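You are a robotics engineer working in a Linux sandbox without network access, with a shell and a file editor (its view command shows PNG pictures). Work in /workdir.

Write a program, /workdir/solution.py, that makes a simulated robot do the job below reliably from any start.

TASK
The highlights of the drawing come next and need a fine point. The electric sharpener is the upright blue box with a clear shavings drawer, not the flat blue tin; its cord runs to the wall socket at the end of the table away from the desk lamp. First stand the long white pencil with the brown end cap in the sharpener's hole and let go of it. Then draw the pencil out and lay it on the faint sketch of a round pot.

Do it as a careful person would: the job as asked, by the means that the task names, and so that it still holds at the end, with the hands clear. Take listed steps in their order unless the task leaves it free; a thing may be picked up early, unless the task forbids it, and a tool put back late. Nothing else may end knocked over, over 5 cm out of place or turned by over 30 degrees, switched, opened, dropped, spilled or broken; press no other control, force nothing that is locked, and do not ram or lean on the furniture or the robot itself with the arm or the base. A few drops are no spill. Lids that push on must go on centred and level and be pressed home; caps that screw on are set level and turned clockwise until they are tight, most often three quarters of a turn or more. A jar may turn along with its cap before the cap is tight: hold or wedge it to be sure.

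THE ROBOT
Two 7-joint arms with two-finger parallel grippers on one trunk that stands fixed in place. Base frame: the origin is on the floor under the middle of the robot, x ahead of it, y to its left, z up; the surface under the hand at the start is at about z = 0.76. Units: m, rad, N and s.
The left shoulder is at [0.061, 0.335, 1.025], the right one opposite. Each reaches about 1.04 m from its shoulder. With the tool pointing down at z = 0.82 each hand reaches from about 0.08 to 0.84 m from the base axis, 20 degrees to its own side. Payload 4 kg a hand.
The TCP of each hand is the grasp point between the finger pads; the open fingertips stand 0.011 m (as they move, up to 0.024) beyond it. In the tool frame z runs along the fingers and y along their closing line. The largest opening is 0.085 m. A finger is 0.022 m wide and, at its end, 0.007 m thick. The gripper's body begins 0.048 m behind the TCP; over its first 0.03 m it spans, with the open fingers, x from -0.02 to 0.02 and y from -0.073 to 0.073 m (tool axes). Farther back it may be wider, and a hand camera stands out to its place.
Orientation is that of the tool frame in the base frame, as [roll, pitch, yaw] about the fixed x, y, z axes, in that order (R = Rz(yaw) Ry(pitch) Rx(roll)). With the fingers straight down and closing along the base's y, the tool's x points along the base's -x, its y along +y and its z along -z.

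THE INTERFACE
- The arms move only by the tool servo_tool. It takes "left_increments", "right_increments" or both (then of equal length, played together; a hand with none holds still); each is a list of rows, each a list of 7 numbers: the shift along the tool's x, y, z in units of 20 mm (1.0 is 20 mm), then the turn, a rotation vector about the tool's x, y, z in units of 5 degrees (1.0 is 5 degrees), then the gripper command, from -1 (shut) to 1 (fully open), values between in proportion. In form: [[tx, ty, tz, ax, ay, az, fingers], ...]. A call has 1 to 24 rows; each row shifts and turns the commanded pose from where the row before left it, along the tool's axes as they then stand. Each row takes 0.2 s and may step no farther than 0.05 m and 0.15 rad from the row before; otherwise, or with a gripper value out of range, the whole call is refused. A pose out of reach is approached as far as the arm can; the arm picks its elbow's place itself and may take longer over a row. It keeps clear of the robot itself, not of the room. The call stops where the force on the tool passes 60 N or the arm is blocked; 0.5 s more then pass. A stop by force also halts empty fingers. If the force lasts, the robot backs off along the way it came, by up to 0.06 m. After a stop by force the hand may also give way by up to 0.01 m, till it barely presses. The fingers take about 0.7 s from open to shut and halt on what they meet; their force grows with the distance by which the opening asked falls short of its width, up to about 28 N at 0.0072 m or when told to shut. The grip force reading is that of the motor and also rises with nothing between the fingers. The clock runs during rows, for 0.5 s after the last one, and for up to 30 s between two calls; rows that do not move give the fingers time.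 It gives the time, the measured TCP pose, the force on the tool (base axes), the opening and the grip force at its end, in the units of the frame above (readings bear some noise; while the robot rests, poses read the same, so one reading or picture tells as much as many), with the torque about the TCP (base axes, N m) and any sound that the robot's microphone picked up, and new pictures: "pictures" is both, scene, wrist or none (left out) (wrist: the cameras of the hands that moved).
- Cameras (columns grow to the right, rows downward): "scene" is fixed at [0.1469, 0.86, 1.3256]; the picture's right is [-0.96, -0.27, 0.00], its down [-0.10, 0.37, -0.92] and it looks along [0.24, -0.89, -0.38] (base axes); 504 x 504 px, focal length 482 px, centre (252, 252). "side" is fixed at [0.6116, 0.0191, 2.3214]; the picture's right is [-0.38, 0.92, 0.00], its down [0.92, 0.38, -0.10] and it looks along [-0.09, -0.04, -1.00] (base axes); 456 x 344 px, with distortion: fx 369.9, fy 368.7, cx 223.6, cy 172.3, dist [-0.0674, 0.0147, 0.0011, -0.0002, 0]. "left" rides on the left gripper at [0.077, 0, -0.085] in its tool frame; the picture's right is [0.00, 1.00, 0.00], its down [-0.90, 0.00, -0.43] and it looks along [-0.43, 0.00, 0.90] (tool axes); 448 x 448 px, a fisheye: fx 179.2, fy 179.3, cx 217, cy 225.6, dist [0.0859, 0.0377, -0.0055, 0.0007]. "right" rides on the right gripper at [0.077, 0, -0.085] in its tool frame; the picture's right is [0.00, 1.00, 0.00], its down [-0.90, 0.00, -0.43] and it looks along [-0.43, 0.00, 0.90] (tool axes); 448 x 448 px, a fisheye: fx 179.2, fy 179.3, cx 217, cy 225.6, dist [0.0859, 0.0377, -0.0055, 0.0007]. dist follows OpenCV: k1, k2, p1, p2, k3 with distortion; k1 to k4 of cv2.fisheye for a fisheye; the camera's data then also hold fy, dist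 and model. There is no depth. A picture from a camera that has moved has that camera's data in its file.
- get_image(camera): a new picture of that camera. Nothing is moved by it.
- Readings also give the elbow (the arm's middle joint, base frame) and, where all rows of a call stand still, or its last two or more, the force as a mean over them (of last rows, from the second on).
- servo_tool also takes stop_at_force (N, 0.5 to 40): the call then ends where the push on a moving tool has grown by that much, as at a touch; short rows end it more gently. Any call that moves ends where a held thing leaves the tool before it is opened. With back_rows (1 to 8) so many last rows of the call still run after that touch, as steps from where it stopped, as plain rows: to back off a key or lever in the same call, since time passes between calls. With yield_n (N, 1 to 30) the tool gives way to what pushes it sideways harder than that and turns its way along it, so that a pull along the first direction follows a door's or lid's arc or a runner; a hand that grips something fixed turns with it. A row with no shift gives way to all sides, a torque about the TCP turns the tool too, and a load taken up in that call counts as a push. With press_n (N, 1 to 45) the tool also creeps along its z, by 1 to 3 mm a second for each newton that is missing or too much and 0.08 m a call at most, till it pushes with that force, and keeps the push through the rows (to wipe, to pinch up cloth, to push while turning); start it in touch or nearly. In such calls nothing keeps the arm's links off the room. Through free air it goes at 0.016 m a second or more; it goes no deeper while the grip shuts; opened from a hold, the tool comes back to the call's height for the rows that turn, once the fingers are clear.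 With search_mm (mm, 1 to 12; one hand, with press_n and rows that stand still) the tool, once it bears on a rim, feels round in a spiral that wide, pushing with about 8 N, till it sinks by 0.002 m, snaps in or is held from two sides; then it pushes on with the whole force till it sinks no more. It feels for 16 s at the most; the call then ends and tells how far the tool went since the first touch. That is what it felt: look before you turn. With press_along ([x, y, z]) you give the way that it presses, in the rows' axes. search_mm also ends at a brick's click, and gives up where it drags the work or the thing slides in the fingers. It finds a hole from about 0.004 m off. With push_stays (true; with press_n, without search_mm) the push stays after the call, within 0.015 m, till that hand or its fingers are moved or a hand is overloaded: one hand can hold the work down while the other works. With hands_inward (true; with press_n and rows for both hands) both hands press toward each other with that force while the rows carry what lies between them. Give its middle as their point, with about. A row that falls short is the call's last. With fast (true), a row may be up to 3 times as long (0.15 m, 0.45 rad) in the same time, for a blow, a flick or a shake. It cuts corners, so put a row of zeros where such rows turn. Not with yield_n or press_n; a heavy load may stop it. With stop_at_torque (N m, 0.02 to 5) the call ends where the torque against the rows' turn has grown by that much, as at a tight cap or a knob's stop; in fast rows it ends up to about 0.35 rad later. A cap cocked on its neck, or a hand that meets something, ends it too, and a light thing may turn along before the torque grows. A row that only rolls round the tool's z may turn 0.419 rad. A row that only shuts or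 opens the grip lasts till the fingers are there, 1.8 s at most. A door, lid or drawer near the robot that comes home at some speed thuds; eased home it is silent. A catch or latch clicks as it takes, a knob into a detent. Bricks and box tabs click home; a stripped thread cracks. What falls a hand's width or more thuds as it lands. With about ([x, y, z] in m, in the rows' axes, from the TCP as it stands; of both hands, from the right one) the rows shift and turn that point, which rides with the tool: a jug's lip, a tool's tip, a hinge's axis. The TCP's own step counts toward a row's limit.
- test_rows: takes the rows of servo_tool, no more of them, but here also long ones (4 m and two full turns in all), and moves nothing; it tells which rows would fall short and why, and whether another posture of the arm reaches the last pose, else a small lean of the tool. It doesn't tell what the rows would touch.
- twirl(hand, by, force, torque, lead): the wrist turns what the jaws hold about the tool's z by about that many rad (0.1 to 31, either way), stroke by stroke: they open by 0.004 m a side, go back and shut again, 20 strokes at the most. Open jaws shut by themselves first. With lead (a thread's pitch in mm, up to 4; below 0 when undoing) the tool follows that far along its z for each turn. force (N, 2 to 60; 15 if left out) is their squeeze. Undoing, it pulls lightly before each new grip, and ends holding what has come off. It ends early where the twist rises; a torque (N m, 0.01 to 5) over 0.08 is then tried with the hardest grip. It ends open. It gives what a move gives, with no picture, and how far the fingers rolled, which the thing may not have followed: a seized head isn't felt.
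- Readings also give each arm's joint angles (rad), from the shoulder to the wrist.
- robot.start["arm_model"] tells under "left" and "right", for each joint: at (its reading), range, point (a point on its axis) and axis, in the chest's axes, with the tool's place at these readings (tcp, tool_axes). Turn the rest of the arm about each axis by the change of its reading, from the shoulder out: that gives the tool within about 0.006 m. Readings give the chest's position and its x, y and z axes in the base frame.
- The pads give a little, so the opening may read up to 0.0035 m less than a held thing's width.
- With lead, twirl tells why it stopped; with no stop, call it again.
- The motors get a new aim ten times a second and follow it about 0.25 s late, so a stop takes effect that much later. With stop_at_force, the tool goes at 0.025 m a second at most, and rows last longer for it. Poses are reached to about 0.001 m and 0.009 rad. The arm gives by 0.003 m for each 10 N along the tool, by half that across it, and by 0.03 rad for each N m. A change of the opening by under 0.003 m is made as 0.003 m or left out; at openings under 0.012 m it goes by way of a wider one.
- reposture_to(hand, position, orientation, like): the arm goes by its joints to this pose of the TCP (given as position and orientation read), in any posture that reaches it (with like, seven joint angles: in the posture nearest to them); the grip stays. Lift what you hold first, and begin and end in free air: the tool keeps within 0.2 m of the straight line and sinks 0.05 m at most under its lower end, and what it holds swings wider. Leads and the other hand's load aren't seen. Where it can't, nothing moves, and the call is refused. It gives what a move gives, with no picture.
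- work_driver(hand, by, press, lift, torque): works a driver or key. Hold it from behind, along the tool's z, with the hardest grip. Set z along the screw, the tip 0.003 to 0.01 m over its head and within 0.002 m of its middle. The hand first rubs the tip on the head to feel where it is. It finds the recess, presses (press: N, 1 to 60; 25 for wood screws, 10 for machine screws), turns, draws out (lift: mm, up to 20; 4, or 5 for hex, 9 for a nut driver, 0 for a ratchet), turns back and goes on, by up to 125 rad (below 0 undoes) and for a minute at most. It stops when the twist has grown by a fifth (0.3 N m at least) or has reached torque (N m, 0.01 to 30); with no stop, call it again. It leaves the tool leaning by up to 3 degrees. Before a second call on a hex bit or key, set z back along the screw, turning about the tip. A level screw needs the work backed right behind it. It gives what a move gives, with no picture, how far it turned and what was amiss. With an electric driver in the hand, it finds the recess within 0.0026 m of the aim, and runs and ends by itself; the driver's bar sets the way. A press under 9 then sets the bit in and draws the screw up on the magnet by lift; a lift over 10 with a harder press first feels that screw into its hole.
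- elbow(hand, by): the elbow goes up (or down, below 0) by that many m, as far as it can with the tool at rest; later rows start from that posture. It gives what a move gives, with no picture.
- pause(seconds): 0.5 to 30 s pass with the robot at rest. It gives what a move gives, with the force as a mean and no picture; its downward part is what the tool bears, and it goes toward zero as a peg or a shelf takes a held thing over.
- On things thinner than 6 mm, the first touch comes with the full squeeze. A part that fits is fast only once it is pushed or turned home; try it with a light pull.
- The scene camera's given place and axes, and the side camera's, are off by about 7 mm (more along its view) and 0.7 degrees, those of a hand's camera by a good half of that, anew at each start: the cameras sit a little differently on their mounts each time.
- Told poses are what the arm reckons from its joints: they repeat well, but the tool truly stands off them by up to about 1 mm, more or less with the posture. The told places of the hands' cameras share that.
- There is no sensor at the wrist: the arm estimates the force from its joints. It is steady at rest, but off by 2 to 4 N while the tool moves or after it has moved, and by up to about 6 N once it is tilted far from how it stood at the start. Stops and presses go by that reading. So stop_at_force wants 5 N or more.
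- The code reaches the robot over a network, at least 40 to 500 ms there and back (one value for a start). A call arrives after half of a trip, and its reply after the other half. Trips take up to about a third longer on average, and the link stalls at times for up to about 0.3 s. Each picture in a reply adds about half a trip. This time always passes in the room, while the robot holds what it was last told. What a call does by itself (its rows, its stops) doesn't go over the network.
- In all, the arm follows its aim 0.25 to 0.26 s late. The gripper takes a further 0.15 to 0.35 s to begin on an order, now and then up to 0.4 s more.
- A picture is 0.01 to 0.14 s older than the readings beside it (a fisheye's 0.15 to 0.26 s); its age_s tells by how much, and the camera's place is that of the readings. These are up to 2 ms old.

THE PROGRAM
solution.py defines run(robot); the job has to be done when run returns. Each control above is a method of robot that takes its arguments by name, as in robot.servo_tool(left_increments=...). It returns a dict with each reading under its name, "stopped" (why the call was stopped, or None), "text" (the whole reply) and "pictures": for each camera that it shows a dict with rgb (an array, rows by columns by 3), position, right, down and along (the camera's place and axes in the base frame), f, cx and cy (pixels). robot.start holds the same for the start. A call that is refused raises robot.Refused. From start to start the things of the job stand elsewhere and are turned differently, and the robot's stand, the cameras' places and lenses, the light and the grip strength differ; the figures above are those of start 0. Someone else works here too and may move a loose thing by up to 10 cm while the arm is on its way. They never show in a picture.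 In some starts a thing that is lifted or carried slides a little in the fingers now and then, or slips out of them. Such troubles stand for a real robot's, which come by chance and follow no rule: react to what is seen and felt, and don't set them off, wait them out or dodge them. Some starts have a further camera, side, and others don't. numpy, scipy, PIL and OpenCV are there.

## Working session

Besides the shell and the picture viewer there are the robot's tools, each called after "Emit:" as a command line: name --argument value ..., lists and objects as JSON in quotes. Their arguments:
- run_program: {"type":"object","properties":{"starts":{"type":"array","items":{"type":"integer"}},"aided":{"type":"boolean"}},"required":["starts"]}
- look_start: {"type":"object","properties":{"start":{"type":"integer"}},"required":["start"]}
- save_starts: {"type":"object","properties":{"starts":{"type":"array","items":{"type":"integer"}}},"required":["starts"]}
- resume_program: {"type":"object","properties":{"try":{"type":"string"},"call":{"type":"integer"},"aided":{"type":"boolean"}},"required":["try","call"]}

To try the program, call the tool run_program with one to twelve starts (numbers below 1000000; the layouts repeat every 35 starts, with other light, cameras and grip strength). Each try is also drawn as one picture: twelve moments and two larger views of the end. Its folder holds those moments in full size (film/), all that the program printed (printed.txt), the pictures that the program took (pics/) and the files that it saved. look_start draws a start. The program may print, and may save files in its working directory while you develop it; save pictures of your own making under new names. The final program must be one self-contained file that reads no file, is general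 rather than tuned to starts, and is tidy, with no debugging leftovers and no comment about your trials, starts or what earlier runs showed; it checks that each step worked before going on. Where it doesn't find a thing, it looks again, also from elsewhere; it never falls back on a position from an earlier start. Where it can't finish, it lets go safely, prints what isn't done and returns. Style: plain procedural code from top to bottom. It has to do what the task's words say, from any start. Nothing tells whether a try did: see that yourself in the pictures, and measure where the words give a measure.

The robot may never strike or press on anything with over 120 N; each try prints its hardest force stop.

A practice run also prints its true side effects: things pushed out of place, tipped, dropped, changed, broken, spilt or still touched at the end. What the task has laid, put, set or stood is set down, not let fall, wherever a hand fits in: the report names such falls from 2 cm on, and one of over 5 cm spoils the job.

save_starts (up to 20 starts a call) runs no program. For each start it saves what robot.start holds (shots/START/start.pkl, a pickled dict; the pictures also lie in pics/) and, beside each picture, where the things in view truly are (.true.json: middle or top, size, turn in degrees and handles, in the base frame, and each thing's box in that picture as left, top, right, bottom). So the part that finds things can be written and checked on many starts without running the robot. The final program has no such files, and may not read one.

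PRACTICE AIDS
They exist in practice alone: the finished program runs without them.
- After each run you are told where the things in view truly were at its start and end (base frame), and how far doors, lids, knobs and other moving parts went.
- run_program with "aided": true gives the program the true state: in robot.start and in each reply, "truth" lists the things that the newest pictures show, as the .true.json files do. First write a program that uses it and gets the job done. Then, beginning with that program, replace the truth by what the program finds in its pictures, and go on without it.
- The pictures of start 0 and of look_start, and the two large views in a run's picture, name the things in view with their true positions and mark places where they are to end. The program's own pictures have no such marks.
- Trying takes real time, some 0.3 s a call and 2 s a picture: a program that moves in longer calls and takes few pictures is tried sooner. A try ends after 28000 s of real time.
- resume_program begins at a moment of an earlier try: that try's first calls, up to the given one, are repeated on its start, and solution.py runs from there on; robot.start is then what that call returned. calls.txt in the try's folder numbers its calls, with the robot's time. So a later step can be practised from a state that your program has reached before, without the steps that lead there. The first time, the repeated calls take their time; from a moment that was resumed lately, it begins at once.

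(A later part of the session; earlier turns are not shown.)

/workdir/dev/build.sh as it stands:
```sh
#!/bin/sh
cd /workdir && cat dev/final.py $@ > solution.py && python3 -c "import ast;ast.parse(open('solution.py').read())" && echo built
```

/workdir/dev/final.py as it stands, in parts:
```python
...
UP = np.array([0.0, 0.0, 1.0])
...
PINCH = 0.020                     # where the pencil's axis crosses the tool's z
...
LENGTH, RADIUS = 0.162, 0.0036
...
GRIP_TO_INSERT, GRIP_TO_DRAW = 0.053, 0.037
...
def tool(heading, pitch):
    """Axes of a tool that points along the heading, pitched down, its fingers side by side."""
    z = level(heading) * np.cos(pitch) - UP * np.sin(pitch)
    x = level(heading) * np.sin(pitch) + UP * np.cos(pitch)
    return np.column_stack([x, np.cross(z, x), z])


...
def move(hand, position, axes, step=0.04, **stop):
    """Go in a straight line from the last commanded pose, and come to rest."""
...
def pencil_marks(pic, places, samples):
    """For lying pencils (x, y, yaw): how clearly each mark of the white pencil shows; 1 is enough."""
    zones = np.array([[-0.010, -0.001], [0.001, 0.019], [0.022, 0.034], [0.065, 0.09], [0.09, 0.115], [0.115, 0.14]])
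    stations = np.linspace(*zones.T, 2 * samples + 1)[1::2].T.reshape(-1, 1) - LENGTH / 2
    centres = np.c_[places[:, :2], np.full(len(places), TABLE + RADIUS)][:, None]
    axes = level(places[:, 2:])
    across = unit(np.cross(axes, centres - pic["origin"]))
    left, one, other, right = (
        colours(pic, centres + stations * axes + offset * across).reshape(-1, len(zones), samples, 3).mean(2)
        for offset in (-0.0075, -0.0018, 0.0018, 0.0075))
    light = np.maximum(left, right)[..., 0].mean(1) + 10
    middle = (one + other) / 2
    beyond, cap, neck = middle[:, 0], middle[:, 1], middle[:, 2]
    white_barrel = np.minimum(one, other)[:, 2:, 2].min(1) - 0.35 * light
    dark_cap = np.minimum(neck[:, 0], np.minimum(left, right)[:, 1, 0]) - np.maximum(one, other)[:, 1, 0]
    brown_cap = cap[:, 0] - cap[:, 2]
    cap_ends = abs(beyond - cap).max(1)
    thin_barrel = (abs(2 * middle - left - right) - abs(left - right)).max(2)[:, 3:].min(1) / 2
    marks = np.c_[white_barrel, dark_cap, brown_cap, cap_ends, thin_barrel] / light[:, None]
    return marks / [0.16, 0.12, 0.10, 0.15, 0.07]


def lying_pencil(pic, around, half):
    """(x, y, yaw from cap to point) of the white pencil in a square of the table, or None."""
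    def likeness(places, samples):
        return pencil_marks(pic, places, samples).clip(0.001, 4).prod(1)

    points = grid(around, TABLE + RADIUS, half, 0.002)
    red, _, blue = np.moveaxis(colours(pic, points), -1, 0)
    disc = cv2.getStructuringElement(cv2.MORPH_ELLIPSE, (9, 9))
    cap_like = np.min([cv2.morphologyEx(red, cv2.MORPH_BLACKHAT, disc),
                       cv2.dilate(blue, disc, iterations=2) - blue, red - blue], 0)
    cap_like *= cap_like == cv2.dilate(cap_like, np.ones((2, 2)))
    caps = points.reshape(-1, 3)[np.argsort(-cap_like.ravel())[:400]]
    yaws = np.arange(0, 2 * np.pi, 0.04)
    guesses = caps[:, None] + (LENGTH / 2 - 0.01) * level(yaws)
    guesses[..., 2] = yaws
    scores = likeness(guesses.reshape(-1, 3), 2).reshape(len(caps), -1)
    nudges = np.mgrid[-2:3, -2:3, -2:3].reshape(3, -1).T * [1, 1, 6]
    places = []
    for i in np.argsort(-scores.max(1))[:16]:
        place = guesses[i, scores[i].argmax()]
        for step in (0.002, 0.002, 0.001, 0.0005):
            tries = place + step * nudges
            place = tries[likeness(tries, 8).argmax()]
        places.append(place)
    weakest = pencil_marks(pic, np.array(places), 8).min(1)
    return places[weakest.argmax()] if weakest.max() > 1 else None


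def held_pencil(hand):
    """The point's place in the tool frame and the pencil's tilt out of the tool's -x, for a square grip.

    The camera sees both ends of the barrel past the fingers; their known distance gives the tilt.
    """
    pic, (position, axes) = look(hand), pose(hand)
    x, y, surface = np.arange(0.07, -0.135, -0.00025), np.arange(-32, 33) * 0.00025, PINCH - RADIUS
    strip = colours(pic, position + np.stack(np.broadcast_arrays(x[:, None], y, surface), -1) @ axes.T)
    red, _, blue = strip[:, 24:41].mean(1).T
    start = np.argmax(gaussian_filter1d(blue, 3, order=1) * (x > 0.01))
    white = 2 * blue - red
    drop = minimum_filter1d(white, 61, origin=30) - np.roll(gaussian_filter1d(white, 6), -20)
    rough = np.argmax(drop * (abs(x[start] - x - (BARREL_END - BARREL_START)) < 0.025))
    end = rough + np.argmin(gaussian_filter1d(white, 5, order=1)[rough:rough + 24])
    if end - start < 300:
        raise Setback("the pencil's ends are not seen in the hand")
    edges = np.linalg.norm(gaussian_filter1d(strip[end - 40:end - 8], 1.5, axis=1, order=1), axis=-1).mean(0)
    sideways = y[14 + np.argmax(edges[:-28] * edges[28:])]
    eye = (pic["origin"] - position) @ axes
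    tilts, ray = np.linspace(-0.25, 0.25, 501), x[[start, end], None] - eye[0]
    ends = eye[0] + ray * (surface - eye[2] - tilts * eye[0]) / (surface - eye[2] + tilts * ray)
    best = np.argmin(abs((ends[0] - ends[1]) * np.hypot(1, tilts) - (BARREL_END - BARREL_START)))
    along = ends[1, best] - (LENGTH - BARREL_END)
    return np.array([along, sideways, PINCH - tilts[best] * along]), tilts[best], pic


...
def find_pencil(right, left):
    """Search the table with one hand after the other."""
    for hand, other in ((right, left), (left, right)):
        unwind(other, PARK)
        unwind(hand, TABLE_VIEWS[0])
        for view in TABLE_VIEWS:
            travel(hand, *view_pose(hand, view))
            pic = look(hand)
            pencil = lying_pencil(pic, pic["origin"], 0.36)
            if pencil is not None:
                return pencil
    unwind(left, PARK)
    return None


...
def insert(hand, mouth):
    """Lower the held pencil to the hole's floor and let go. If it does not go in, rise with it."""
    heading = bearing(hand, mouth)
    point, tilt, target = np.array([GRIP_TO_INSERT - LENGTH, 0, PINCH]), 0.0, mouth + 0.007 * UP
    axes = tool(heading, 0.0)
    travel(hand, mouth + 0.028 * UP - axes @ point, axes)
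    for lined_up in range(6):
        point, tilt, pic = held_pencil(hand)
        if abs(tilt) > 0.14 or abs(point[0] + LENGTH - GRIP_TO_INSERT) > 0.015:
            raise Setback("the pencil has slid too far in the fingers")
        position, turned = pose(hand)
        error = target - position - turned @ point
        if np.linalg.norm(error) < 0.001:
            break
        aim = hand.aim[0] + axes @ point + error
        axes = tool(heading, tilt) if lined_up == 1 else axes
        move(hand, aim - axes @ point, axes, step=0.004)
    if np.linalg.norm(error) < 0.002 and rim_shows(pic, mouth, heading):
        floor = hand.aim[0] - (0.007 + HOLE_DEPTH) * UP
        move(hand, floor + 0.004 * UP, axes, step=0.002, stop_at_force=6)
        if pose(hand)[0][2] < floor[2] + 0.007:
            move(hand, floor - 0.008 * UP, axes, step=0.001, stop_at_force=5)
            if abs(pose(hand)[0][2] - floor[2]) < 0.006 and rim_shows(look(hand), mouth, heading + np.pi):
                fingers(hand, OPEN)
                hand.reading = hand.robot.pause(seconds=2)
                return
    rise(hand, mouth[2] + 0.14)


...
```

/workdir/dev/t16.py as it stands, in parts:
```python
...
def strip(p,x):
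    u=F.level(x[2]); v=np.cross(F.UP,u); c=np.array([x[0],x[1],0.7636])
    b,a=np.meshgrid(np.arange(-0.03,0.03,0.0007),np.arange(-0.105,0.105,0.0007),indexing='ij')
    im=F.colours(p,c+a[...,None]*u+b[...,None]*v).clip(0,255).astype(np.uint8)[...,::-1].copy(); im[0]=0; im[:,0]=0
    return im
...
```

View /workdir/view/z.png

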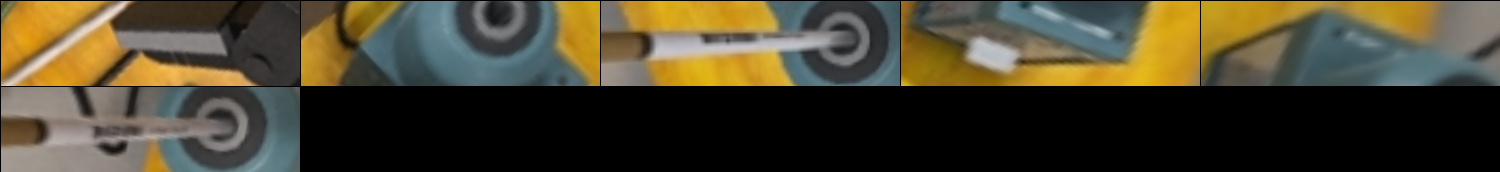

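```bash
cd /workdir/dev && python3 - <<'EOF'
s=open('final.py').read()
def rep(a,b):
    global s
    assert s.count(a)==1,(s.count(a),a); s=s.replace(a,b)
rep('''    white_barrel = np.minimum(one, other)[:, 2:, 2].min(1) - 0.35 * light
    dark_cap = np.minimum(neck[:, 0], np.minimum(left, right)[:, 1, 0]) - np.maximum(one, other)[:, 1, 0]
''','''    white_barrel = np.minimum(one, other)[:, 2:].min((1, 2)) - 0.35 * light
    dark_cap = np.minimum(neck[:, 0], ground[:, 1]) - np.maximum(one, other)[:, 1, 0]
''')
rep('''    light = np.maximum(left, right)[..., 0].mean(1) + 10
    middle = (one + other) / 2
''','''    light = np.maximum(left, right)[..., 0].mean(1) + 10
    middle, ground = (one + other) / 2, (left + right)[..., 0] / 2
''')
rep('''    marks = np.c_[white_barrel, dark_cap, brown_cap, cap_ends, thin_barrel] / light[:, None]
    return marks / [0.16, 0.12, 0.10, 0.15, 0.07]
''','''    marks = np.c_[white_barrel, dark_cap, brown_cap, cap_ends, thin_barrel] / light[:, None]
    return marks / [0.16, 0.13, 0.10, 0.15, 0.07] * (ground[:, 2:5].min(1, keepdims=True) > 75)
''')
rep('''    edges = np.linalg.norm(gaussian_filter1d(strip[end - 40:end - 8], 1.5, axis=1, order=1), axis=-1).mean(0)
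    sideways = y[14 + np.argmax(edges[:-28] * edges[28:])]
''','''    edges = gaussian_filter1d(strip[end - 40:end - 8].min(-1).mean(0), 2, order=1)
    sideways = y[18 + np.argmax(edges[4:-32].clip(0) * -edges[32:-4])]
''')
rep('''    for lined_up in range(6):
        point, tilt, pic = held_pencil(hand)
''','''    point[0] = held_pencil(hand)[0][0]
    move(hand, target - axes @ point, axes, step=0.005)
    for attempt in range(5):
        point, tilt, pic = held_pencil(hand)
''')
rep('''axes = tool(heading, tilt) if lined_up == 1 else axes''','''axes = tool(heading, tilt) if attempt == 0 else axes''')
rep('''    point, tilt, target = np.array([GRIP_TO_INSERT - LENGTH, 0, PINCH]), 0.0, mouth + 0.007 * UP''','''    point, target = np.array([GRIP_TO_INSERT - LENGTH, 0, PINCH]), mouth + 0.007 * UP''')
open('final.py','w').write(s)
EOF
OMP_NUM_THREADS=1 python3 t16.py; python3 t15.py | cut -d']' -f4-6
```

```text
005_start1 a_right 1.8 b_cal0 1.4 d_high0 2.3 d_mid0 2.5 d_low0 1.3 m_end 2.1 a_left 1.6
   FALSE b_cal3 [ 0.63 -0.28  3.83] [2.17 1.02 7.6  2.06 1.54]
005_start19 a_right 1.5 b_cal2 1.9 d_high0 2.4 d_mid0 2.3 d_low0 1.6 m_end 1.8
   FALSE b_cal3 [ 0.51 -0.15  4.91] [1.44 1.23 3.11 3.09 1.25]
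   FALSE e_45 [ 0.92 -0.39  5.8 ] [1.67 1.24 3.68 1.21 1.19]
005_start4 a_right 1.7 b_cal0 1.6 b_cal1 1.7 b_cal2 1.7 d_high0 2.2 d_mid0 2.4 d_low0 2.5 m_end 2.0
   FALSE i_stand0 [ 1.1  -0.39  3.64] [3.32 1.14 2.38 1.01 3.01]
006_start10 a_right 2.3 b_cal1 1.0 b_cal2 2.4 d_high0 2.0 d_mid0 1.7 d_low0 1.8 m_end 1.8
   FALSE i_stand0 [ 0.9  -0.34  6.15] [1.68 2.22 1.99 7.09 1.  ]
006_start11 a_right 1.6 b_cal0 1.9 b_cal1 1.8 b_cal2 1.9 d_high0 2.2 d_mid0 1.8 d_low0 1.7 m_end 1.8
   FALSE i_stand0 [ 1.08 -0.35  1.5 ] [1.09 1.7  1.74 2.34 1.06]
006_start14 a_right 1.8 b_cal0 1.9 b_cal1 2.0 b_cal2 2.0 d_high0 2.2 d_mid0 2.4 d_low0 2.1 m_end 1.5
006_start3 a_right 2.1 b_cal0 2.2 b_cal1 2.2 b_cal2 2.2 d_high0 1.8 d_mid0 1.5 d_low0 1.9 m_end 1.9
   FALSE i_stand0 [ 1.05 -0.33  2.85] [2.02 1.71 1.21 2.7  3.26]
   FALSE e_45 [ 0.62 -0.45  3.28] [1.85 1.04 3.03 1.07 1.26]
006_start5 d_high0 2.0 d_mid0 2.0 d_low0 1.6 m_end 1.7
   FALSE e_45 [ 0.65 -0.17  3.19] [1.06 2.31 2.88 1.28 1.33]
006_start7 a_right 2.1 b_cal0 2.4 b_cal1 2.6 b_cal2 2.4 d_high0 2.2 d_mid0 2.1 d_low0 2.0 m_end 1.6
   FALSE e_45 [ 0.65 -0.17  3.19] [1.85 1.65 1.87 1.54 1.34]
006_start8 a_right 1.6 b_cal0 1.5 d_high0 2.5 d_mid0 2.5 d_low0 2.2 m_end 1.8
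   FALSE i_stand0 [ 1.03 -0.4   2.88] [2.15 1.4  1.62 2.25 1.56]
006_start9 a_right 1.5 b_cal0 1.8 b_cal1 1.6 b_cal2 1.9 d_high0 1.9 d_mid0 2.0 d_low0 1.9 m_end 1.9
 1.0 [-110.4    3.5   20.4] [-110.3   -0.8   20.6] True True False False [-0.4  0.9  1. 
 0.4 [-109.6    0.    20.7] [-109.4   -0.2   20.7] True True False False [-0.9  0.2  0.4
 0.3 [-106.5   -0.2   21.8] [-106.6   -0.2   21.9] True True False False [0.6 1.1 0.6
 0.2 [-110.     0.2   22.9] [-110.3    0.2   22.5] True True False False [-1.4  1.4 -0.4
 0.6 [-106.6    0.    22.2] [-106.9   -1.2   22.2] True True False False [-0.8  1.4  0.4
 0.8 [-107.4    1.    22.3] [-106.4    0.8   22.7] True True False False [ 0.6 -0.5  1. 
 0.4 [-108.9   -0.2   20.1] [-109.    0.   20.] True True False False [-1.2  0.5  0.1
 1.4 [-109.3    3.5   21.1] [-108.2    2.    21.1] True True False False [ 0.  -0.9  0.7
 0.4 [-107.5    3.5   21.3] [-108.     0.5   21. ] True True False False [-1.5  0.5  1.7
 0.8 [-108.     0.2   21. ] [-107.8    0.5   21. ] True True False False [-0.  -0.4  1.8
 0.4 [-109.2    3.5   34.2] [-111.2    1.8   22.9] True True False False [ 0.5 -1.5  1.1
```

```bash
cd /workdir/dev && python3 - <<'EOF'
s=open('final.py').read()
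def rep(a,b):
    global s
    assert s.count(a)==1,(s.count(a),a); s=s.replace(a,b)
rep('def lying_pencil(pic, around, half):','def lying_pencil(pic, around, half, least=0.8):')
rep('if weakest.max() > 1 else None','if weakest.max() > least else None')
rep('lying_pencil(pic, pic["origin"], 0.36)','lying_pencil(pic, pic["origin"], 0.36, least=1.25)')
rep('''how clearly each mark of the white pencil shows; 1 is enough.''','''how clearly each mark of the white pencil shows, on a common scale.''')
open('final.py','w').write(s)
EOF
./build.sh dev/dbg.py
```

```text
built
```

Emit:
run_program --starts '[0,12,2,13]' --aided true

```text
start 0: the program ran to its end; ended at 362 s after 171 calls; force stops 0; side effects: none; picture: runs/007_start0/film.png
truly, at the start (base frame, m): white charcoal pencil middle [0.255, -0.135, 0.764], turned -4.0 degrees; sharpener top [0.886, -0.376, 0.825], turned -61.0 degrees; pot sketch middle [0.652, 0.249, 0.76], its own corners [[0.509, 0.361, 0.76], [0.499, 0.151, 0.76], [0.796, 0.138, 0.76], [0.805, 0.347, 0.76]], 100% lying open; soft charcoal pencil middle [0.567, 0.075, 0.763], turned -170.0 degrees; sandpaper block middle [0.52, -0.17, 0.764], turned -70.0 degrees; medium charcoal pencil middle [0.6, 0.064, 0.763], turned -168.0 degrees; sponge middle [0.505, -0.41, 0.776]; soft charcoal pencil middle [0.642, 0.046, 0.763], turned -170.0 degrees; medium charcoal pencil middle [0.65, 0.083, 0.763], turned -168.0 degrees; soft charcoal pencil middle [0.657, 0.102, 0.763], turned -163.0 degrees; medium charcoal pencil middle [0.668, 0.071, 0.763], turned 12.0 degrees; soft charcoal pencil middle [0.673, 0.096, 0.763], turned -168.0 degrees; vinyl eraser middle [0.61, -0.08, 0.766], turned 15.0 degrees;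 thin paper stump middle [0.63, -0.295, 0.764], turned 5.0 degrees; small blending brush middle [0.64, -0.25, 0.764], turned -13.0 degrees; hard charcoal pencil middle [0.64, -0.335, 0.763], turned -4.0 degrees
truly, at the end (base frame, m): white charcoal pencil middle [0.655, 0.247, 0.764], turned 64.0 degrees; sharpener top [0.886, -0.376, 0.825], turned -61.0 degrees; pot sketch middle [0.653, 0.25, 0.76], its own corners [[0.509, 0.361, 0.76], [0.5, 0.151, 0.76], [0.797, 0.139, 0.76], [0.805, 0.349, 0.76]], 100% lying open; sponge middle [0.505, -0.41, 0.776]; medium charcoal pencil middle [0.37, 0.4, 0.763], turned -90.0 degrees; electric eraser middle [0.637, -0.39, 0.769], turned 0.0 degrees; finished leaf study middle [0.615, 0.595, 0.76], its own corners [[0.461, 0.692, 0.76], [0.472, 0.482, 0.76], [0.769, 0.498, 0.762], [0.758, 0.707, 0.76]], 100% lying open; paper blending stump middle [0.29, 0.4, 0.766], turned -90.0 degrees; hard charcoal pencil middle [0.64, -0.335, 0.763], turned -4.0 degrees; pencil pot middle [0.74, -0.41, 0.81], turned -90.0 degrees; thin paper stump middle [0.63, -0.295, 0.764], turned 5.0 degrees; drawing board middle [0.58, -0.765, 0.809], turned -90.0 degrees; small blending brush middle [0.64, -0.25, 0.764], turned -13.0 degrees; sandpaper block middle [0.52, -0.17, 0.764], turned -70.0 degrees
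truly, parts that move: electric eraser button slides from 0 (shut) to 2 (open) mm: -0 at the start, -0 to -0 on the way, -0 at the end; compass leg turns from 0 (shut) to 45 (open) degrees: 0 at the start, 0 to 0 on the way, 0 at the end; fixative spray button slides from 0 (shut) to 6 (open) mm: -0 at the start, -0 to -0 on the way, -0 at the end; drawing board clip turns from 0 (shut) to 32 (open) degrees: -0 at the start, -0 to -0 on the way, -0 at the end; dial turns from 0 (shut) to 355 (open) degrees: 0 at the start, 0 to 0 on the way, 0 at the end
Setback: the pencil does not stand in the hole
Setback: the pencil is not where it was seen
Done: the pencil stood in the sharpener and now lies on the pot sketch.
time 361.4

start 12: the program ran to its end; ended at 213 s after 94 calls; force stops 0; side effects: none; picture: runs/007_start12/film.png
truly, at the start (base frame, m): white charcoal pencil middle [0.259, -0.263, 0.764], turned -38.0 degrees; sharpener top [0.933, -0.391, 0.825], turned 120.0 degrees; pot sketch middle [0.652, 0.249, 0.76], its own corners [[0.509, 0.361, 0.76], [0.499, 0.151, 0.76], [0.796, 0.138, 0.76], [0.805, 0.347, 0.76]], 100% lying open; sponge middle [0.505, -0.41, 0.776]; sandpaper block middle [0.52, -0.17, 0.764], turned -70.0 degrees; electric eraser middle [0.637, -0.39, 0.769], turned 0.0 degrees; hard charcoal pencil middle [0.64, -0.335, 0.763], turned -4.0 degrees; thin paper stump middle [0.63, -0.295, 0.764], turned 5.0 degrees; soft charcoal pencil middle [0.567, 0.075, 0.763], turned -170.0 degrees; small blending brush middle [0.64, -0.25, 0.764], turned -13.0 degrees; medium charcoal pencil middle [0.6, 0.064, 0.763], turned -168.0 degrees; medium charcoal pencil middle [0.65, 0.083, 0.763], turned -168.0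 degrees; soft charcoal pencil middle [0.642, 0.046, 0.763], turned -170.0 degrees; soft charcoal pencil middle [0.657, 0.102, 0.763], turned -163.0 degrees; pencil pot middle [0.74, -0.41, 0.81], turned -90.0 degrees; medium charcoal pencil middle [0.668, 0.071, 0.763], turned 12.0 degrees
truly, at the end (base frame, m): white charcoal pencil middle [0.651, 0.26, 0.764], turned 65.0 degrees; sharpener top [0.933, -0.391, 0.825], turned 120.0 degrees; pot sketch middle [0.653, 0.249, 0.76], its own corners [[0.509, 0.361, 0.76], [0.499, 0.151, 0.76], [0.796, 0.138, 0.76], [0.806, 0.347, 0.76]], 100% lying open; sponge middle [0.505, -0.41, 0.776]; medium charcoal pencil middle [0.37, 0.4, 0.763], turned -90.0 degrees; electric eraser middle [0.637, -0.39, 0.769], turned 0.0 degrees; finished leaf study middle [0.615, 0.595, 0.76], its own corners [[0.461, 0.692, 0.76], [0.472, 0.482, 0.76], [0.769, 0.498, 0.762], [0.758, 0.707, 0.76]], 100% lying open; paper blending stump middle [0.29, 0.4, 0.766], turned -90.0 degrees; hard charcoal pencil middle [0.64, -0.335, 0.763], turned -4.0 degrees; pencil pot middle [0.74, -0.41, 0.81], turned -90.0 degrees; thin paper stump middle [0.63, -0.295, 0.764], turned 5.0 degrees; drawing board middle [0.58, -0.765, 0.809], turned -90.0 degrees; small blending brush middle [0.64, -0.25, 0.764], turned -13.0 degrees; sandpaper block middle [0.52, -0.17, 0.764], turned -70.0 degrees
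truly, parts that move: electric eraser button slides from 0 (shut) to 2 (open) mm: -0 at the start, -0 to -0 on the way, -0 at the end; compass leg turns from 0 (shut) to 45 (open) degrees: 0 at the start, 0 to 0 on the way, 0 at the end; drawing board clip turns from 0 (shut) to 32 (open) degrees: -0 at the start, -0 to -0 on the way, -0 at the end; dial turns from 0 (shut) to 355 (open) degrees: 0 at the start, 0 to 0 on the way, 0 at the end
Done: the pencil stood in the sharpener and now lies on the pot sketch.
time 212.2

start 2: the program ran to its end; ended at 768 s after 361 calls; force stops 0; side effects: none; picture: runs/007_start2/film.png
truly, at the start (base frame, m): white charcoal pencil middle [0.303, -0.225, 0.764], turned 6.0 degrees; sharpener top [0.852, -0.313, 0.825], turned -104.0 degrees; pot sketch middle [0.652, 0.199, 0.76], its own corners [[0.509, 0.311, 0.76], [0.499, 0.101, 0.76], [0.796, 0.088, 0.76], [0.805, 0.297, 0.76]], 100% lying open; soft charcoal pencil middle [0.567, 0.025, 0.763], turned -170.0 degrees; medium charcoal pencil middle [0.6, 0.014, 0.763], turned -168.0 degrees; medium charcoal pencil middle [0.65, 0.033, 0.763], turned -168.0 degrees; soft charcoal pencil middle [0.657, 0.052, 0.763], turned -163.0 degrees; soft charcoal pencil middle [0.642, -0.004, 0.763], turned -170.0 degrees; medium charcoal pencil middle [0.668, 0.021, 0.763], turned 12.0 degrees; soft charcoal pencil middle [0.673, 0.046, 0.763], turned -168.0 degrees; large blending brush middle [0.729, 0.005, 0.764], turned 48.0 degrees; vinyl eraser middle [0.61, -0.13, 0.766], turned 15.0 degrees; sandpaper block middle [0.52, -0.22, 0.764], turned -70.0 degrees; pair of compasses middle [0.765, -0.125, 0.764], turned -90.0 degrees; sponge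 middle [0.505, -0.46, 0.776]; compass leg middle [0.77, -0.135, 0.763], turned to 0.0 degrees (shut 0.0, open 45.0)
truly, at the end (base frame, m): white charcoal pencil middle [0.653, 0.186, 0.764], turned 61.0 degrees; sharpener top [0.852, -0.313, 0.825], turned -104.0 degrees; pot sketch middle [0.651, 0.199, 0.76], its own corners [[0.507, 0.309, 0.76], [0.498, 0.1, 0.76], [0.795, 0.088, 0.76], [0.804, 0.298, 0.76]], 100% lying open; sponge middle [0.505, -0.46, 0.776]; electric eraser middle [0.637, -0.44, 0.769], turned 0.0 degrees; electric eraser button middle [0.653, -0.44, 0.779], slid to -0.0 (shut 0.0, open 0.002); finished leaf study middle [0.615, 0.545, 0.76], its own corners [[0.461, 0.642, 0.76], [0.472, 0.432, 0.76], [0.769, 0.448, 0.762], [0.758, 0.657, 0.76]], 100% lying open; medium charcoal pencil middle [0.37, 0.35, 0.763], turned -90.0 degrees; hard charcoal pencil middle [0.64, -0.385, 0.763], turned -4.0 degrees; thin paper stump middle [0.63, -0.345, 0.764], turned 5.0 degrees; pencil pot middle [0.74, -0.46, 0.81], turned -90.0 degrees; paper blending stump middle [0.29, 0.35, 0.766], turned -90.0 degrees; small blending brush middle [0.64, -0.3, 0.764], turned -13.0 degrees; sandpaper block middle [0.52, -0.22, 0.764], turned -70.0 degrees; lamp shade middle [0.671, 0.85, 1.165], turned to 0.0 degrees (shut 0.0, open -40.0); drawing board middle [0.58, -0.815, 0.809], turned -90.0 degrees
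truly, parts that move: compass leg turns from 0 (shut) to 45 (open) degrees: 0 at the start, 0 to 0 on the way, 0 at the end; electric eraser button slides from 0 (shut) to 2 (open) mm: -0 at the start, -0 to -0 on the way, -0 at the end; dial turns from 0 (shut) to 355 (open) degrees: 0 at the start, 0 to 0 on the way, 0 at the end; fixative spray button slides from 0 (shut) to 6 (open) mm: -0 at the start, -0 to -0 on the way, -0 at the end; pencil tin lid turns from 0 (shut) to 115 (open) degrees: -0 at the start, -0 to -0 on the way, -0 at the end; lamp shade turns from 0 (shut) to -40 (open) degrees: 0 at the start, 0 to 0 on the way, 0 at the end
Setback: the pencil does not stand in the hole
Setback: the pencil does not stand in the hole
Setback: the pencil does not stand in the hole
Setback: the pencil does not stand in the hole
Setback: the pencil does not stand in the hole
Setback: the pencil does not stand in the hole
Not done: the pencil was not laid on the pot sketch.
time 767.5

start 13: the program ran to its end; ended at 195 s after 95 calls; force stops 0; side effects: none; picture: runs/007_start13/film.png
truly, at the start (base frame, m): white charcoal pencil middle [0.268, -0.223, 0.764], turned -96.0 degrees; sharpener top [0.985, -0.27, 0.825], turned -97.0 degrees; pot sketch middle [0.652, 0.299, 0.76], its own corners [[0.509, 0.411, 0.76], [0.499, 0.201, 0.76], [0.796, 0.188, 0.76], [0.805, 0.397, 0.76]], 100% lying open; sponge middle [0.505, -0.36, 0.776]; sandpaper block middle [0.52, -0.12, 0.764], turned -70.0 degrees; electric eraser middle [0.637, -0.34, 0.769], turned 0.0 degrees; thin paper stump middle [0.63, -0.245, 0.764], turned 5.0 degrees; hard charcoal pencil middle [0.64, -0.285, 0.763], turned -4.0 degrees; small blending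 brush middle [0.64, -0.2, 0.764], turned -13.0 degrees; soft charcoal pencil middle [0.567, 0.125, 0.763], turned -170.0 degrees; medium charcoal pencil middle [0.6, 0.114, 0.763], turned -168.0 degrees; pencil pot middle [0.74, -0.36, 0.81], turned -90.0 degrees; soft charcoal pencil middle [0.642, 0.096, 0.763], turned -170.0 degrees; medium charcoal pencil middle [0.65, 0.133, 0.763], turned -168.0 degrees; soft charcoal pencil middle [0.657, 0.152, 0.763], turned -163.0 degrees; vinyl eraser middle [0.61, -0.03, 0.766], turned 15.0 degrees
truly, at the end (base frame, m): white charcoal pencil middle [0.651, 0.297, 0.764], turned 67.0 degrees; sharpener top [0.985, -0.27, 0.825], turned -97.0 degrees; pot sketch middle [0.652, 0.299, 0.76], its own corners [[0.509, 0.411, 0.76], [0.499, 0.201, 0.76], [0.796, 0.188, 0.76], [0.805, 0.398, 0.76]], 100% lying open; sponge middle [0.505, -0.36, 0.776]; medium charcoal pencil middle [0.37, 0.45, 0.763], turned -90.0 degrees; paper blending stump middle [0.29, 0.45, 0.766], turned -90.0 degrees; electric eraser middle [0.637, -0.34, 0.769], turned 0.0 degrees; drawing board middle [0.58, -0.715, 0.809], turned -90.0 degrees; finished leaf study middle [0.615, 0.645, 0.76], its own corners [[0.461, 0.742, 0.76], [0.472, 0.532, 0.76], [0.769, 0.548, 0.762], [0.758, 0.757, 0.76]], 100% lying open; pencil pot middle [0.74, -0.36, 0.81], turned -90.0 degrees; hard charcoal pencil middle [0.64, -0.285, 0.763], turned -4.0 degrees; thin paper stump middle [0.63, -0.245, 0.764], turned 5.0 degrees; drawing board clip middle [0.722, -0.715, 0.814], turned to -0.0 degrees (shut 0.0, open 32.0)
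truly, parts that move: electric eraser button slides from 0 (shut) to 2 (open) mm: -0 at the start, -0 to -0 on the way, -0 at the end; compass leg turns from 0 (shut) to 45 (open) degrees: 0 at the start, 0 to 0 on the way, 0 at the end; dial turns from 0 (shut) to 355 (open) degrees: 0 at the start, 0 to 0 on the way, 0 at the end; drawing board clip turns from 0 (shut) to 32 (open) degrees: -0 at the start, -0 to -0 on the way, -0 at the end
Done: the pencil stood in the sharpener and now lies on the pot sketch.
time 195.0
```

```bash
cd /workdir/runs && grep -v -E "^   (servo_|repost|pause)|^  pic" 007_start0/log.txt | cut -c1-170 | head -90
```

```text
   TRUE pencil [ 0.255 -0.135  0.764] -4.0 0
   TRUE sharpener [ 0.886 -0.376  0.825]
   TRUE pot sketch [0.652 0.249 0.76 ]
   TRUE MOVED soft charcoal pencil [0.567 0.075 0.763] [0.642 0.046 0.763]
   TRUE MOVED medium charcoal pencil [0.6   0.064 0.763] [0.65  0.083 0.763]
   TRUE MOVED soft charcoal pencil [0.642 0.046 0.763] [0.657 0.102 0.763]
   TRUE MOVED medium charcoal pencil [0.65  0.083 0.763] [0.668 0.071 0.763]
   TRUE MOVED soft charcoal pencil [0.657 0.102 0.763] [0.673 0.096 0.763]
>> reposture (left, [0.48 0.48 1.08], M)
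>> reposture (right, [ 0.36 -0.1   1.02], M)
   TRUE pencil [ 0.255 -0.135  0.764] -4.0 0
   TRUE MOVED medium charcoal pencil [0.668 0.071 0.763] [0.37  0.4   0.763]
   TRUE MOVED soft charcoal pencil [0.673 0.096 0.763] [0.567 0.075 0.763]
   TRUE MOVED medium charcoal pencil [0.37  0.4   0.763] [0.6   0.064 0.763]
   TRUE MOVED soft charcoal pencil [0.567 0.075 0.763] [0.642 0.046 0.763]
   TRUE MOVED medium charcoal pencil [0.6   0.064 0.763] [0.668 0.071 0.763]
   TRUE MOVED medium charcoal pencil [0.668 0.071 0.763] [0.65  0.083 0.763]
== bare_spot [0.36  0.036 0.76 ] 0.0s
   TRUE pencil [ 0.255 -0.135  0.764] -4.0 0
   TRUE MOVED medium charcoal pencil [0.65  0.083 0.763] [0.6   0.064 0.763]
   TRUE MOVED soft charcoal pencil [0.642 0.046 0.763] [0.567 0.075 0.763]
   TRUE MOVED soft charcoal pencil [0.567 0.075 0.763] [0.642 0.046 0.763]
   TRUE MOVED medium charcoal pencil [0.6   0.064 0.763] [0.37  0.4   0.763]
   TRUE pencil [ 0.255 -0.135  0.764] -4.0 0
   TRUE pencil [ 0.255 -0.135  0.764] -4.0 0
   TRUE MOVED medium charcoal pencil [0.37  0.4   0.763] [0.6   0.064 0.763]
   TRUE MOVED soft charcoal pencil [0.642 0.046 0.763] [0.567 0.075 0.763]
   TRUE MOVED medium charcoal pencil [0.6   0.064 0.763] [0.668 0.071 0.763]
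   TRUE MOVED medium charcoal pencil [0.668 0.071 0.763] [0.65  0.083 0.763]
   TRUE MOVED soft charcoal pencil [0.567 0.075 0.763] [0.657 0.102 0.763]
   TRUE MOVED soft charcoal pencil [0.657 0.102 0.763] [0.673 0.096 0.763]
   TRUE pencil [ 0.255 -0.135  0.764] -4.0 0
   TRUE MOVED soft charcoal pencil [0.673 0.096 0.763] [0.642 0.046 0.763]
   TRUE MOVED medium charcoal pencil [0.65  0.083 0.763] [0.6   0.064 0.763]
   TRUE MOVED soft charcoal pencil [0.642 0.046 0.763] [0.567 0.075 0.763]
== fit_mount [ 0.007   0.0016  0.0004 -0.001  -0.0014 -0.007 ] 1.1s
>> find_pencil (right, left)
>> reposture (right, [ 0.36 -0.1   1.02], M)
   TRUE pencil [ 0.255 -0.135  0.764] -4.0 0
   TRUE MOVED medium charcoal pencil [0.6   0.064 0.763] [0.37  0.4   0.763]
   TRUE MOVED medium charcoal pencil [0.37  0.4   0.763] [0.6   0.064 0.763]
   TRUE MOVED soft charcoal pencil [0.567 0.075 0.763] [0.642 0.046 0.763]
   TRUE MOVED medium charcoal pencil [0.6   0.064 0.763] [0.668 0.071 0.763]
   TRUE MOVED medium charcoal pencil [0.668 0.071 0.763] [0.65  0.083 0.763]
== lying_pencil None 1.8s
   TRUE pencil [ 0.255 -0.135  0.764] -4.0 0
   TRUE MOVED medium charcoal pencil [0.65  0.083 0.763] [0.37  0.4   0.763]
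== lying_pencil None 1.4s
   TRUE pencil [ 0.255 -0.135  0.764] -4.0 0
   TRUE MOVED medium charcoal pencil [0.37  0.4   0.763] [0.6   0.064 0.763]
   TRUE MOVED soft charcoal pencil [0.642 0.046 0.763] [0.567 0.075 0.763]
   TRUE MOVED soft charcoal pencil [0.567 0.075 0.763] [0.642 0.046 0.763]
   TRUE MOVED medium charcoal pencil [0.6   0.064 0.763] [0.668 0.071 0.763]
   TRUE MOVED medium charcoal pencil [0.668 0.071 0.763] [0.65  0.083 0.763]
   TRUE MOVED soft charcoal pencil [0.642 0.046 0.763] [0.657 0.102 0.763]
   TRUE MOVED soft charcoal pencil [0.657 0.102 0.763] [0.673 0.096 0.763]
== lying_pencil None 1.5s
   TRUE pencil [ 0.255 -0.135  0.764] -4.0 0
   TRUE MOVED medium charcoal pencil [0.65  0.083 0.763] [0.37  0.4   0.763]
== lying_pencil None 1.4s
   TRUE pencil [ 0.255 -0.135  0.764] -4.0 0
== lying_pencil None 1.6s
   TRUE pencil [ 0.255 -0.135  0.764] -4.0 0
   TRUE MOVED soft charcoal pencil [0.673 0.096 0.763] [0.642 0.046 0.763]
   TRUE MOVED medium charcoal pencil [0.37  0.4   0.763] [0.668 0.071 0.763]
   TRUE MOVED medium charcoal pencil [0.668 0.071 0.763] [0.65  0.083 0.763]
   TRUE MOVED soft charcoal pencil [0.642 0.046 0.763] [0.673 0.096 0.763]
   TRUE MOVED willow charcoal stick [ 0.833 -0.05   0.764] [ 0.844 -0.05   0.765]
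   TRUE MOVED soft charcoal pencil [0.673 0.096 0.763] [0.657 0.102 0.763]
   TRUE MOVED willow charcoal stick [ 0.844 -0.05   0.765] [ 0.855 -0.05   0.764]
== lying_pencil None 1.9s
>> reposture (right, [ 0.48 -0.48  1.08], M)
>> reposture (left, [0.36 0.1  1.02], M)
   TRUE pencil [ 0.255 -0.135  0.764] -4.0 0
   TRUE MOVED soft charcoal pencil [0.657 0.102 0.763] [0.567 0.075 0.763]
   TRUE MOVED medium charcoal pencil [0.65  0.083 0.763] [0.6   0.064 0.763]
   TRUE MOVED soft charcoal pencil [0.567 0.075 0.763] [0.642 0.046 0.763]
   TRUE MOVED medium charcoal pencil [0.6   0.064 0.763] [0.65  0.083 0.763]
   TRUE MOVED soft charcoal pencil [0.642 0.046 0.763] [0.657 0.102 0.763]
   TRUE MOVED medium charcoal pencil [0.65  0.083 0.763] [0.37  0.4   0.763]
   TRUE MOVED medium charcoal pencil [0.37  0.4   0.763] [0.668 0.071 0.763]
== lying_pencil None 2.1s
   TRUE pencil [ 0.255 -0.135  0.764] -4.0 0
   TRUE MOVED medium charcoal pencil [0.668 0.071 0.763] [0.37  0.4   0.763]
   TRUE MOVED soft charcoal pencil [0.657 0.102 0.763] [0.567 0.075 0.763]
   TRUE MOVED medium charcoal pencil [0.37  0.4   0.763] [0.6   0.064 0.763]
   TRUE MOVED soft charcoal pencil [0.567 0.075 0.763] [0.657 0.102 0.763]
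== lying_pencil None 1.4s
   TRUE pencil [ 0.255 -0.135  0.764] -4.0 0
   TRUE MOVED soft charcoal pencil [0.657 0.102 0.763] [0.567 0.075 0.763]
```

```bash
cd /workdir/runs && grep -n -m1 -A48 ">> insert" 007_start2/log.txt | cut -c1-250
```

```text
168:>> insert (right, [ 0.8501 -0.3112  0.867 ])
169-   servo_ r t 124.5 [0.8305, -0.31, 1.0029] F [-0.1, 2.3, 1.4] w 0.0068 q [-0.02, 0.9, -0.05, 1.81, 0.02, -1.13, 0.03] 
170-  pic 15 right
171-   TRUE pencil [ 0.85  -0.31   0.972] -5.0 91
172-   TRUE MOVED willow charcoal stick [ 0.855 -0.1    0.764] [ 0.844 -0.1    0.765]
173-   TRUE MOVED willow charcoal stick [ 0.844 -0.1    0.765] [ 0.833 -0.1    0.764]
174-== held_pencil ([-0.1121 -0.0005  0.0208], 0.007, pic) 0.0s
175-   servo_ r t 126.7 [0.8306, -0.3102, 0.9849] F [-1.4, 2.7, 2.9] w 0.0068 q [-0.02, 0.94, -0.05, 1.8, 0.02, -1.17, 0.03] 
176-  pic 16 right
177-   TRUE pencil [ 0.85  -0.31   0.955] -5.0 91
178-   TRUE MOVED willow charcoal stick [ 0.833 -0.1    0.764] [ 0.844 -0.1    0.765]
179-   TRUE MOVED willow charcoal stick [ 0.844 -0.1    0.765] [ 0.833 -0.1    0.764]
180-== held_pencil ([-0.1121 -0.0005  0.0211], 0.01, pic) 0.0s
181-   servo_ r t 128.4 [0.8298, -0.3123, 0.9864] F [-0.7, 2.5, 2.8] w 0.0068 q [-0.02, 0.92, -0.05, 1.81, 0.03, -1.14, 0.03] 
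182-  pic 17 right
183-   TRUE pencil [ 0.849 -0.312  0.956] -173.0 90
184-   TRUE MOVED willow charcoal stick [ 0.833 -0.1    0.764] [ 0.844 -0.1    0.765]
185-   TRUE MOVED willow charcoal stick [ 0.844 -0.1    0.765] [ 0.833 -0.1    0.764]
186-== held_pencil ([-0.1124 -0.0005  0.0211], 0.01, pic) 0.0s
187-== rim_shows True 0.0s
188-   servo_ r t 134.2 [0.8304, -0.3124, 0.9404] F [2.6, 1.2, 1.4] w 0.0072 q [-0.02, 1.03, -0.04, 1.78, 0.03, -1.24, 0.03] 
189-   servo_ r t 135.1 [0.8304, -0.3124, 0.9404] F [2.6, 1.3, 1.4] w 0.0072 q [-0.02, 1.03, -0.04, 1.78, 0.03, -1.24, 0.03] 
190-   servo_ r t 137.7 [0.8301, -0.3122, 0.9368] F [0.7, 2.7, 1.9] w 0.0072 q [-0.02, 1.04, -0.04, 1.78, 0.03, -1.25, 0.04] stopped in row 10 (right hand): the force on the tool changed by as much as was asked; the commanded pose now 
191-  pic 18 right
192-   TRUE pencil [ 0.85  -0.312  0.906] -25.0 91
193-   TRUE MOVED willow charcoal stick [ 0.833 -0.1    0.764] [ 0.844 -0.1    0.765]
194-   TRUE MOVED willow charcoal stick [ 0.844 -0.1    0.765] [ 0.833 -0.1    0.764]
195-== rim_shows True 0.0s
196-   servo_ r t 139.7 [0.8292, -0.3119, 0.9367] F [0.6, 3.7, 1.5] w 0.0853 q [-0.02, 1.04, -0.04, 1.79, 0.03, -1.24, 0.03] 
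197-   pause r t 142.3 [0.8292, -0.3119, 0.9366] F [0.8, 3.8, 1.4] w 0.0853 q [-0.02, 1.04, -0.04, 1.79, 0.03, -1.24, 0.03] 
198->> find_standing_pencil (right, [ 0.8501 -0.3112  0.867 ])
199-   servo_ r t 143.8 [0.78, -0.312, 0.9343] F [-0.2, 3.3, 3.1] w 0.0853 q [-0.02, 1.03, -0.05, 1.95, 0.03, -1.41, 0.03] 
200-  pic 19 right
201-   TRUE pencil [ 0.85  -0.313  0.906] -2.0 91
202-   TRUE MOVED willow charcoal stick [ 0.833 -0.1    0.764] [ 0.844 -0.1    0.765]
203-   servo_ r t 146.3 [0.8103, -0.3112, 0.9725] F [-0.7, 2.7, 2.0] w 0.0853 q [-0.01, 0.68, -0.04, 1.71, -0.01, -0.32, 0.04] 
204-  pic 20 right
205-   TRUE pencil [ 0.85  -0.313  0.906] -2.0 91
206-   TRUE MOVED willow charcoal stick [ 0.844 -0.1    0.765] [ 0.833 -0.1    0.764]
207-   TRUE MOVED willow charcoal stick [ 0.833 -0.1    0.764] [ 0.844 -0.1    0.765]
208-== standing_pencil ([ 0.8474 -0.3115  0.988 ], [ 0.02    0.002  -0.9998]) 2.0s
209->> draw_out (right, [ 0.8474 -0.3115  0.988 ], [ 0.02    0.002  -0.9998])
210-   servo_ r t 149.8 [0.8055, -0.3112, 0.9746] F [-1.4, 3.0, 2.2] w 0.0302 q [-0.01, 0.67, -0.04, 1.73, -0.01, -0.33, 0.04] 
211-   servo_ r t 151.6 [0.8315, -0.3101, 0.9596] F [-1.5, 3.4, 2.1] w 0.0302 q [-0.01, 0.74, -0.04, 1.64, -0.01, -0.31, 0.04] 
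212-   servo_ r t 153.2 [0.8317, -0.3107, 0.9597] F [-1.5, 1.9, 2.0] w 0.0072 q [-0.0, 0.74, -0.04, 1.64, -0.01, -0.31, 0.04] 
213-   servo_ r t 157.2 [0.8309, -0.3101, 1.0325] F [1.6, 3.6, 2.3] w 0.0072 q [-0.0, 0.62, -0.04, 1.58, -0.01, -0.13, 0.04] 
214-   servo_ r t 159.9 [0.5992, -0.1492, 1.0206] F [0.5, 1.8, 0.6] w 0.0072 q [0.3, 0.39, -0.03, 1.52, 0.03, 0.85, -0.04] 
215->> find_sketch (left)
216-  pic 21 left
```

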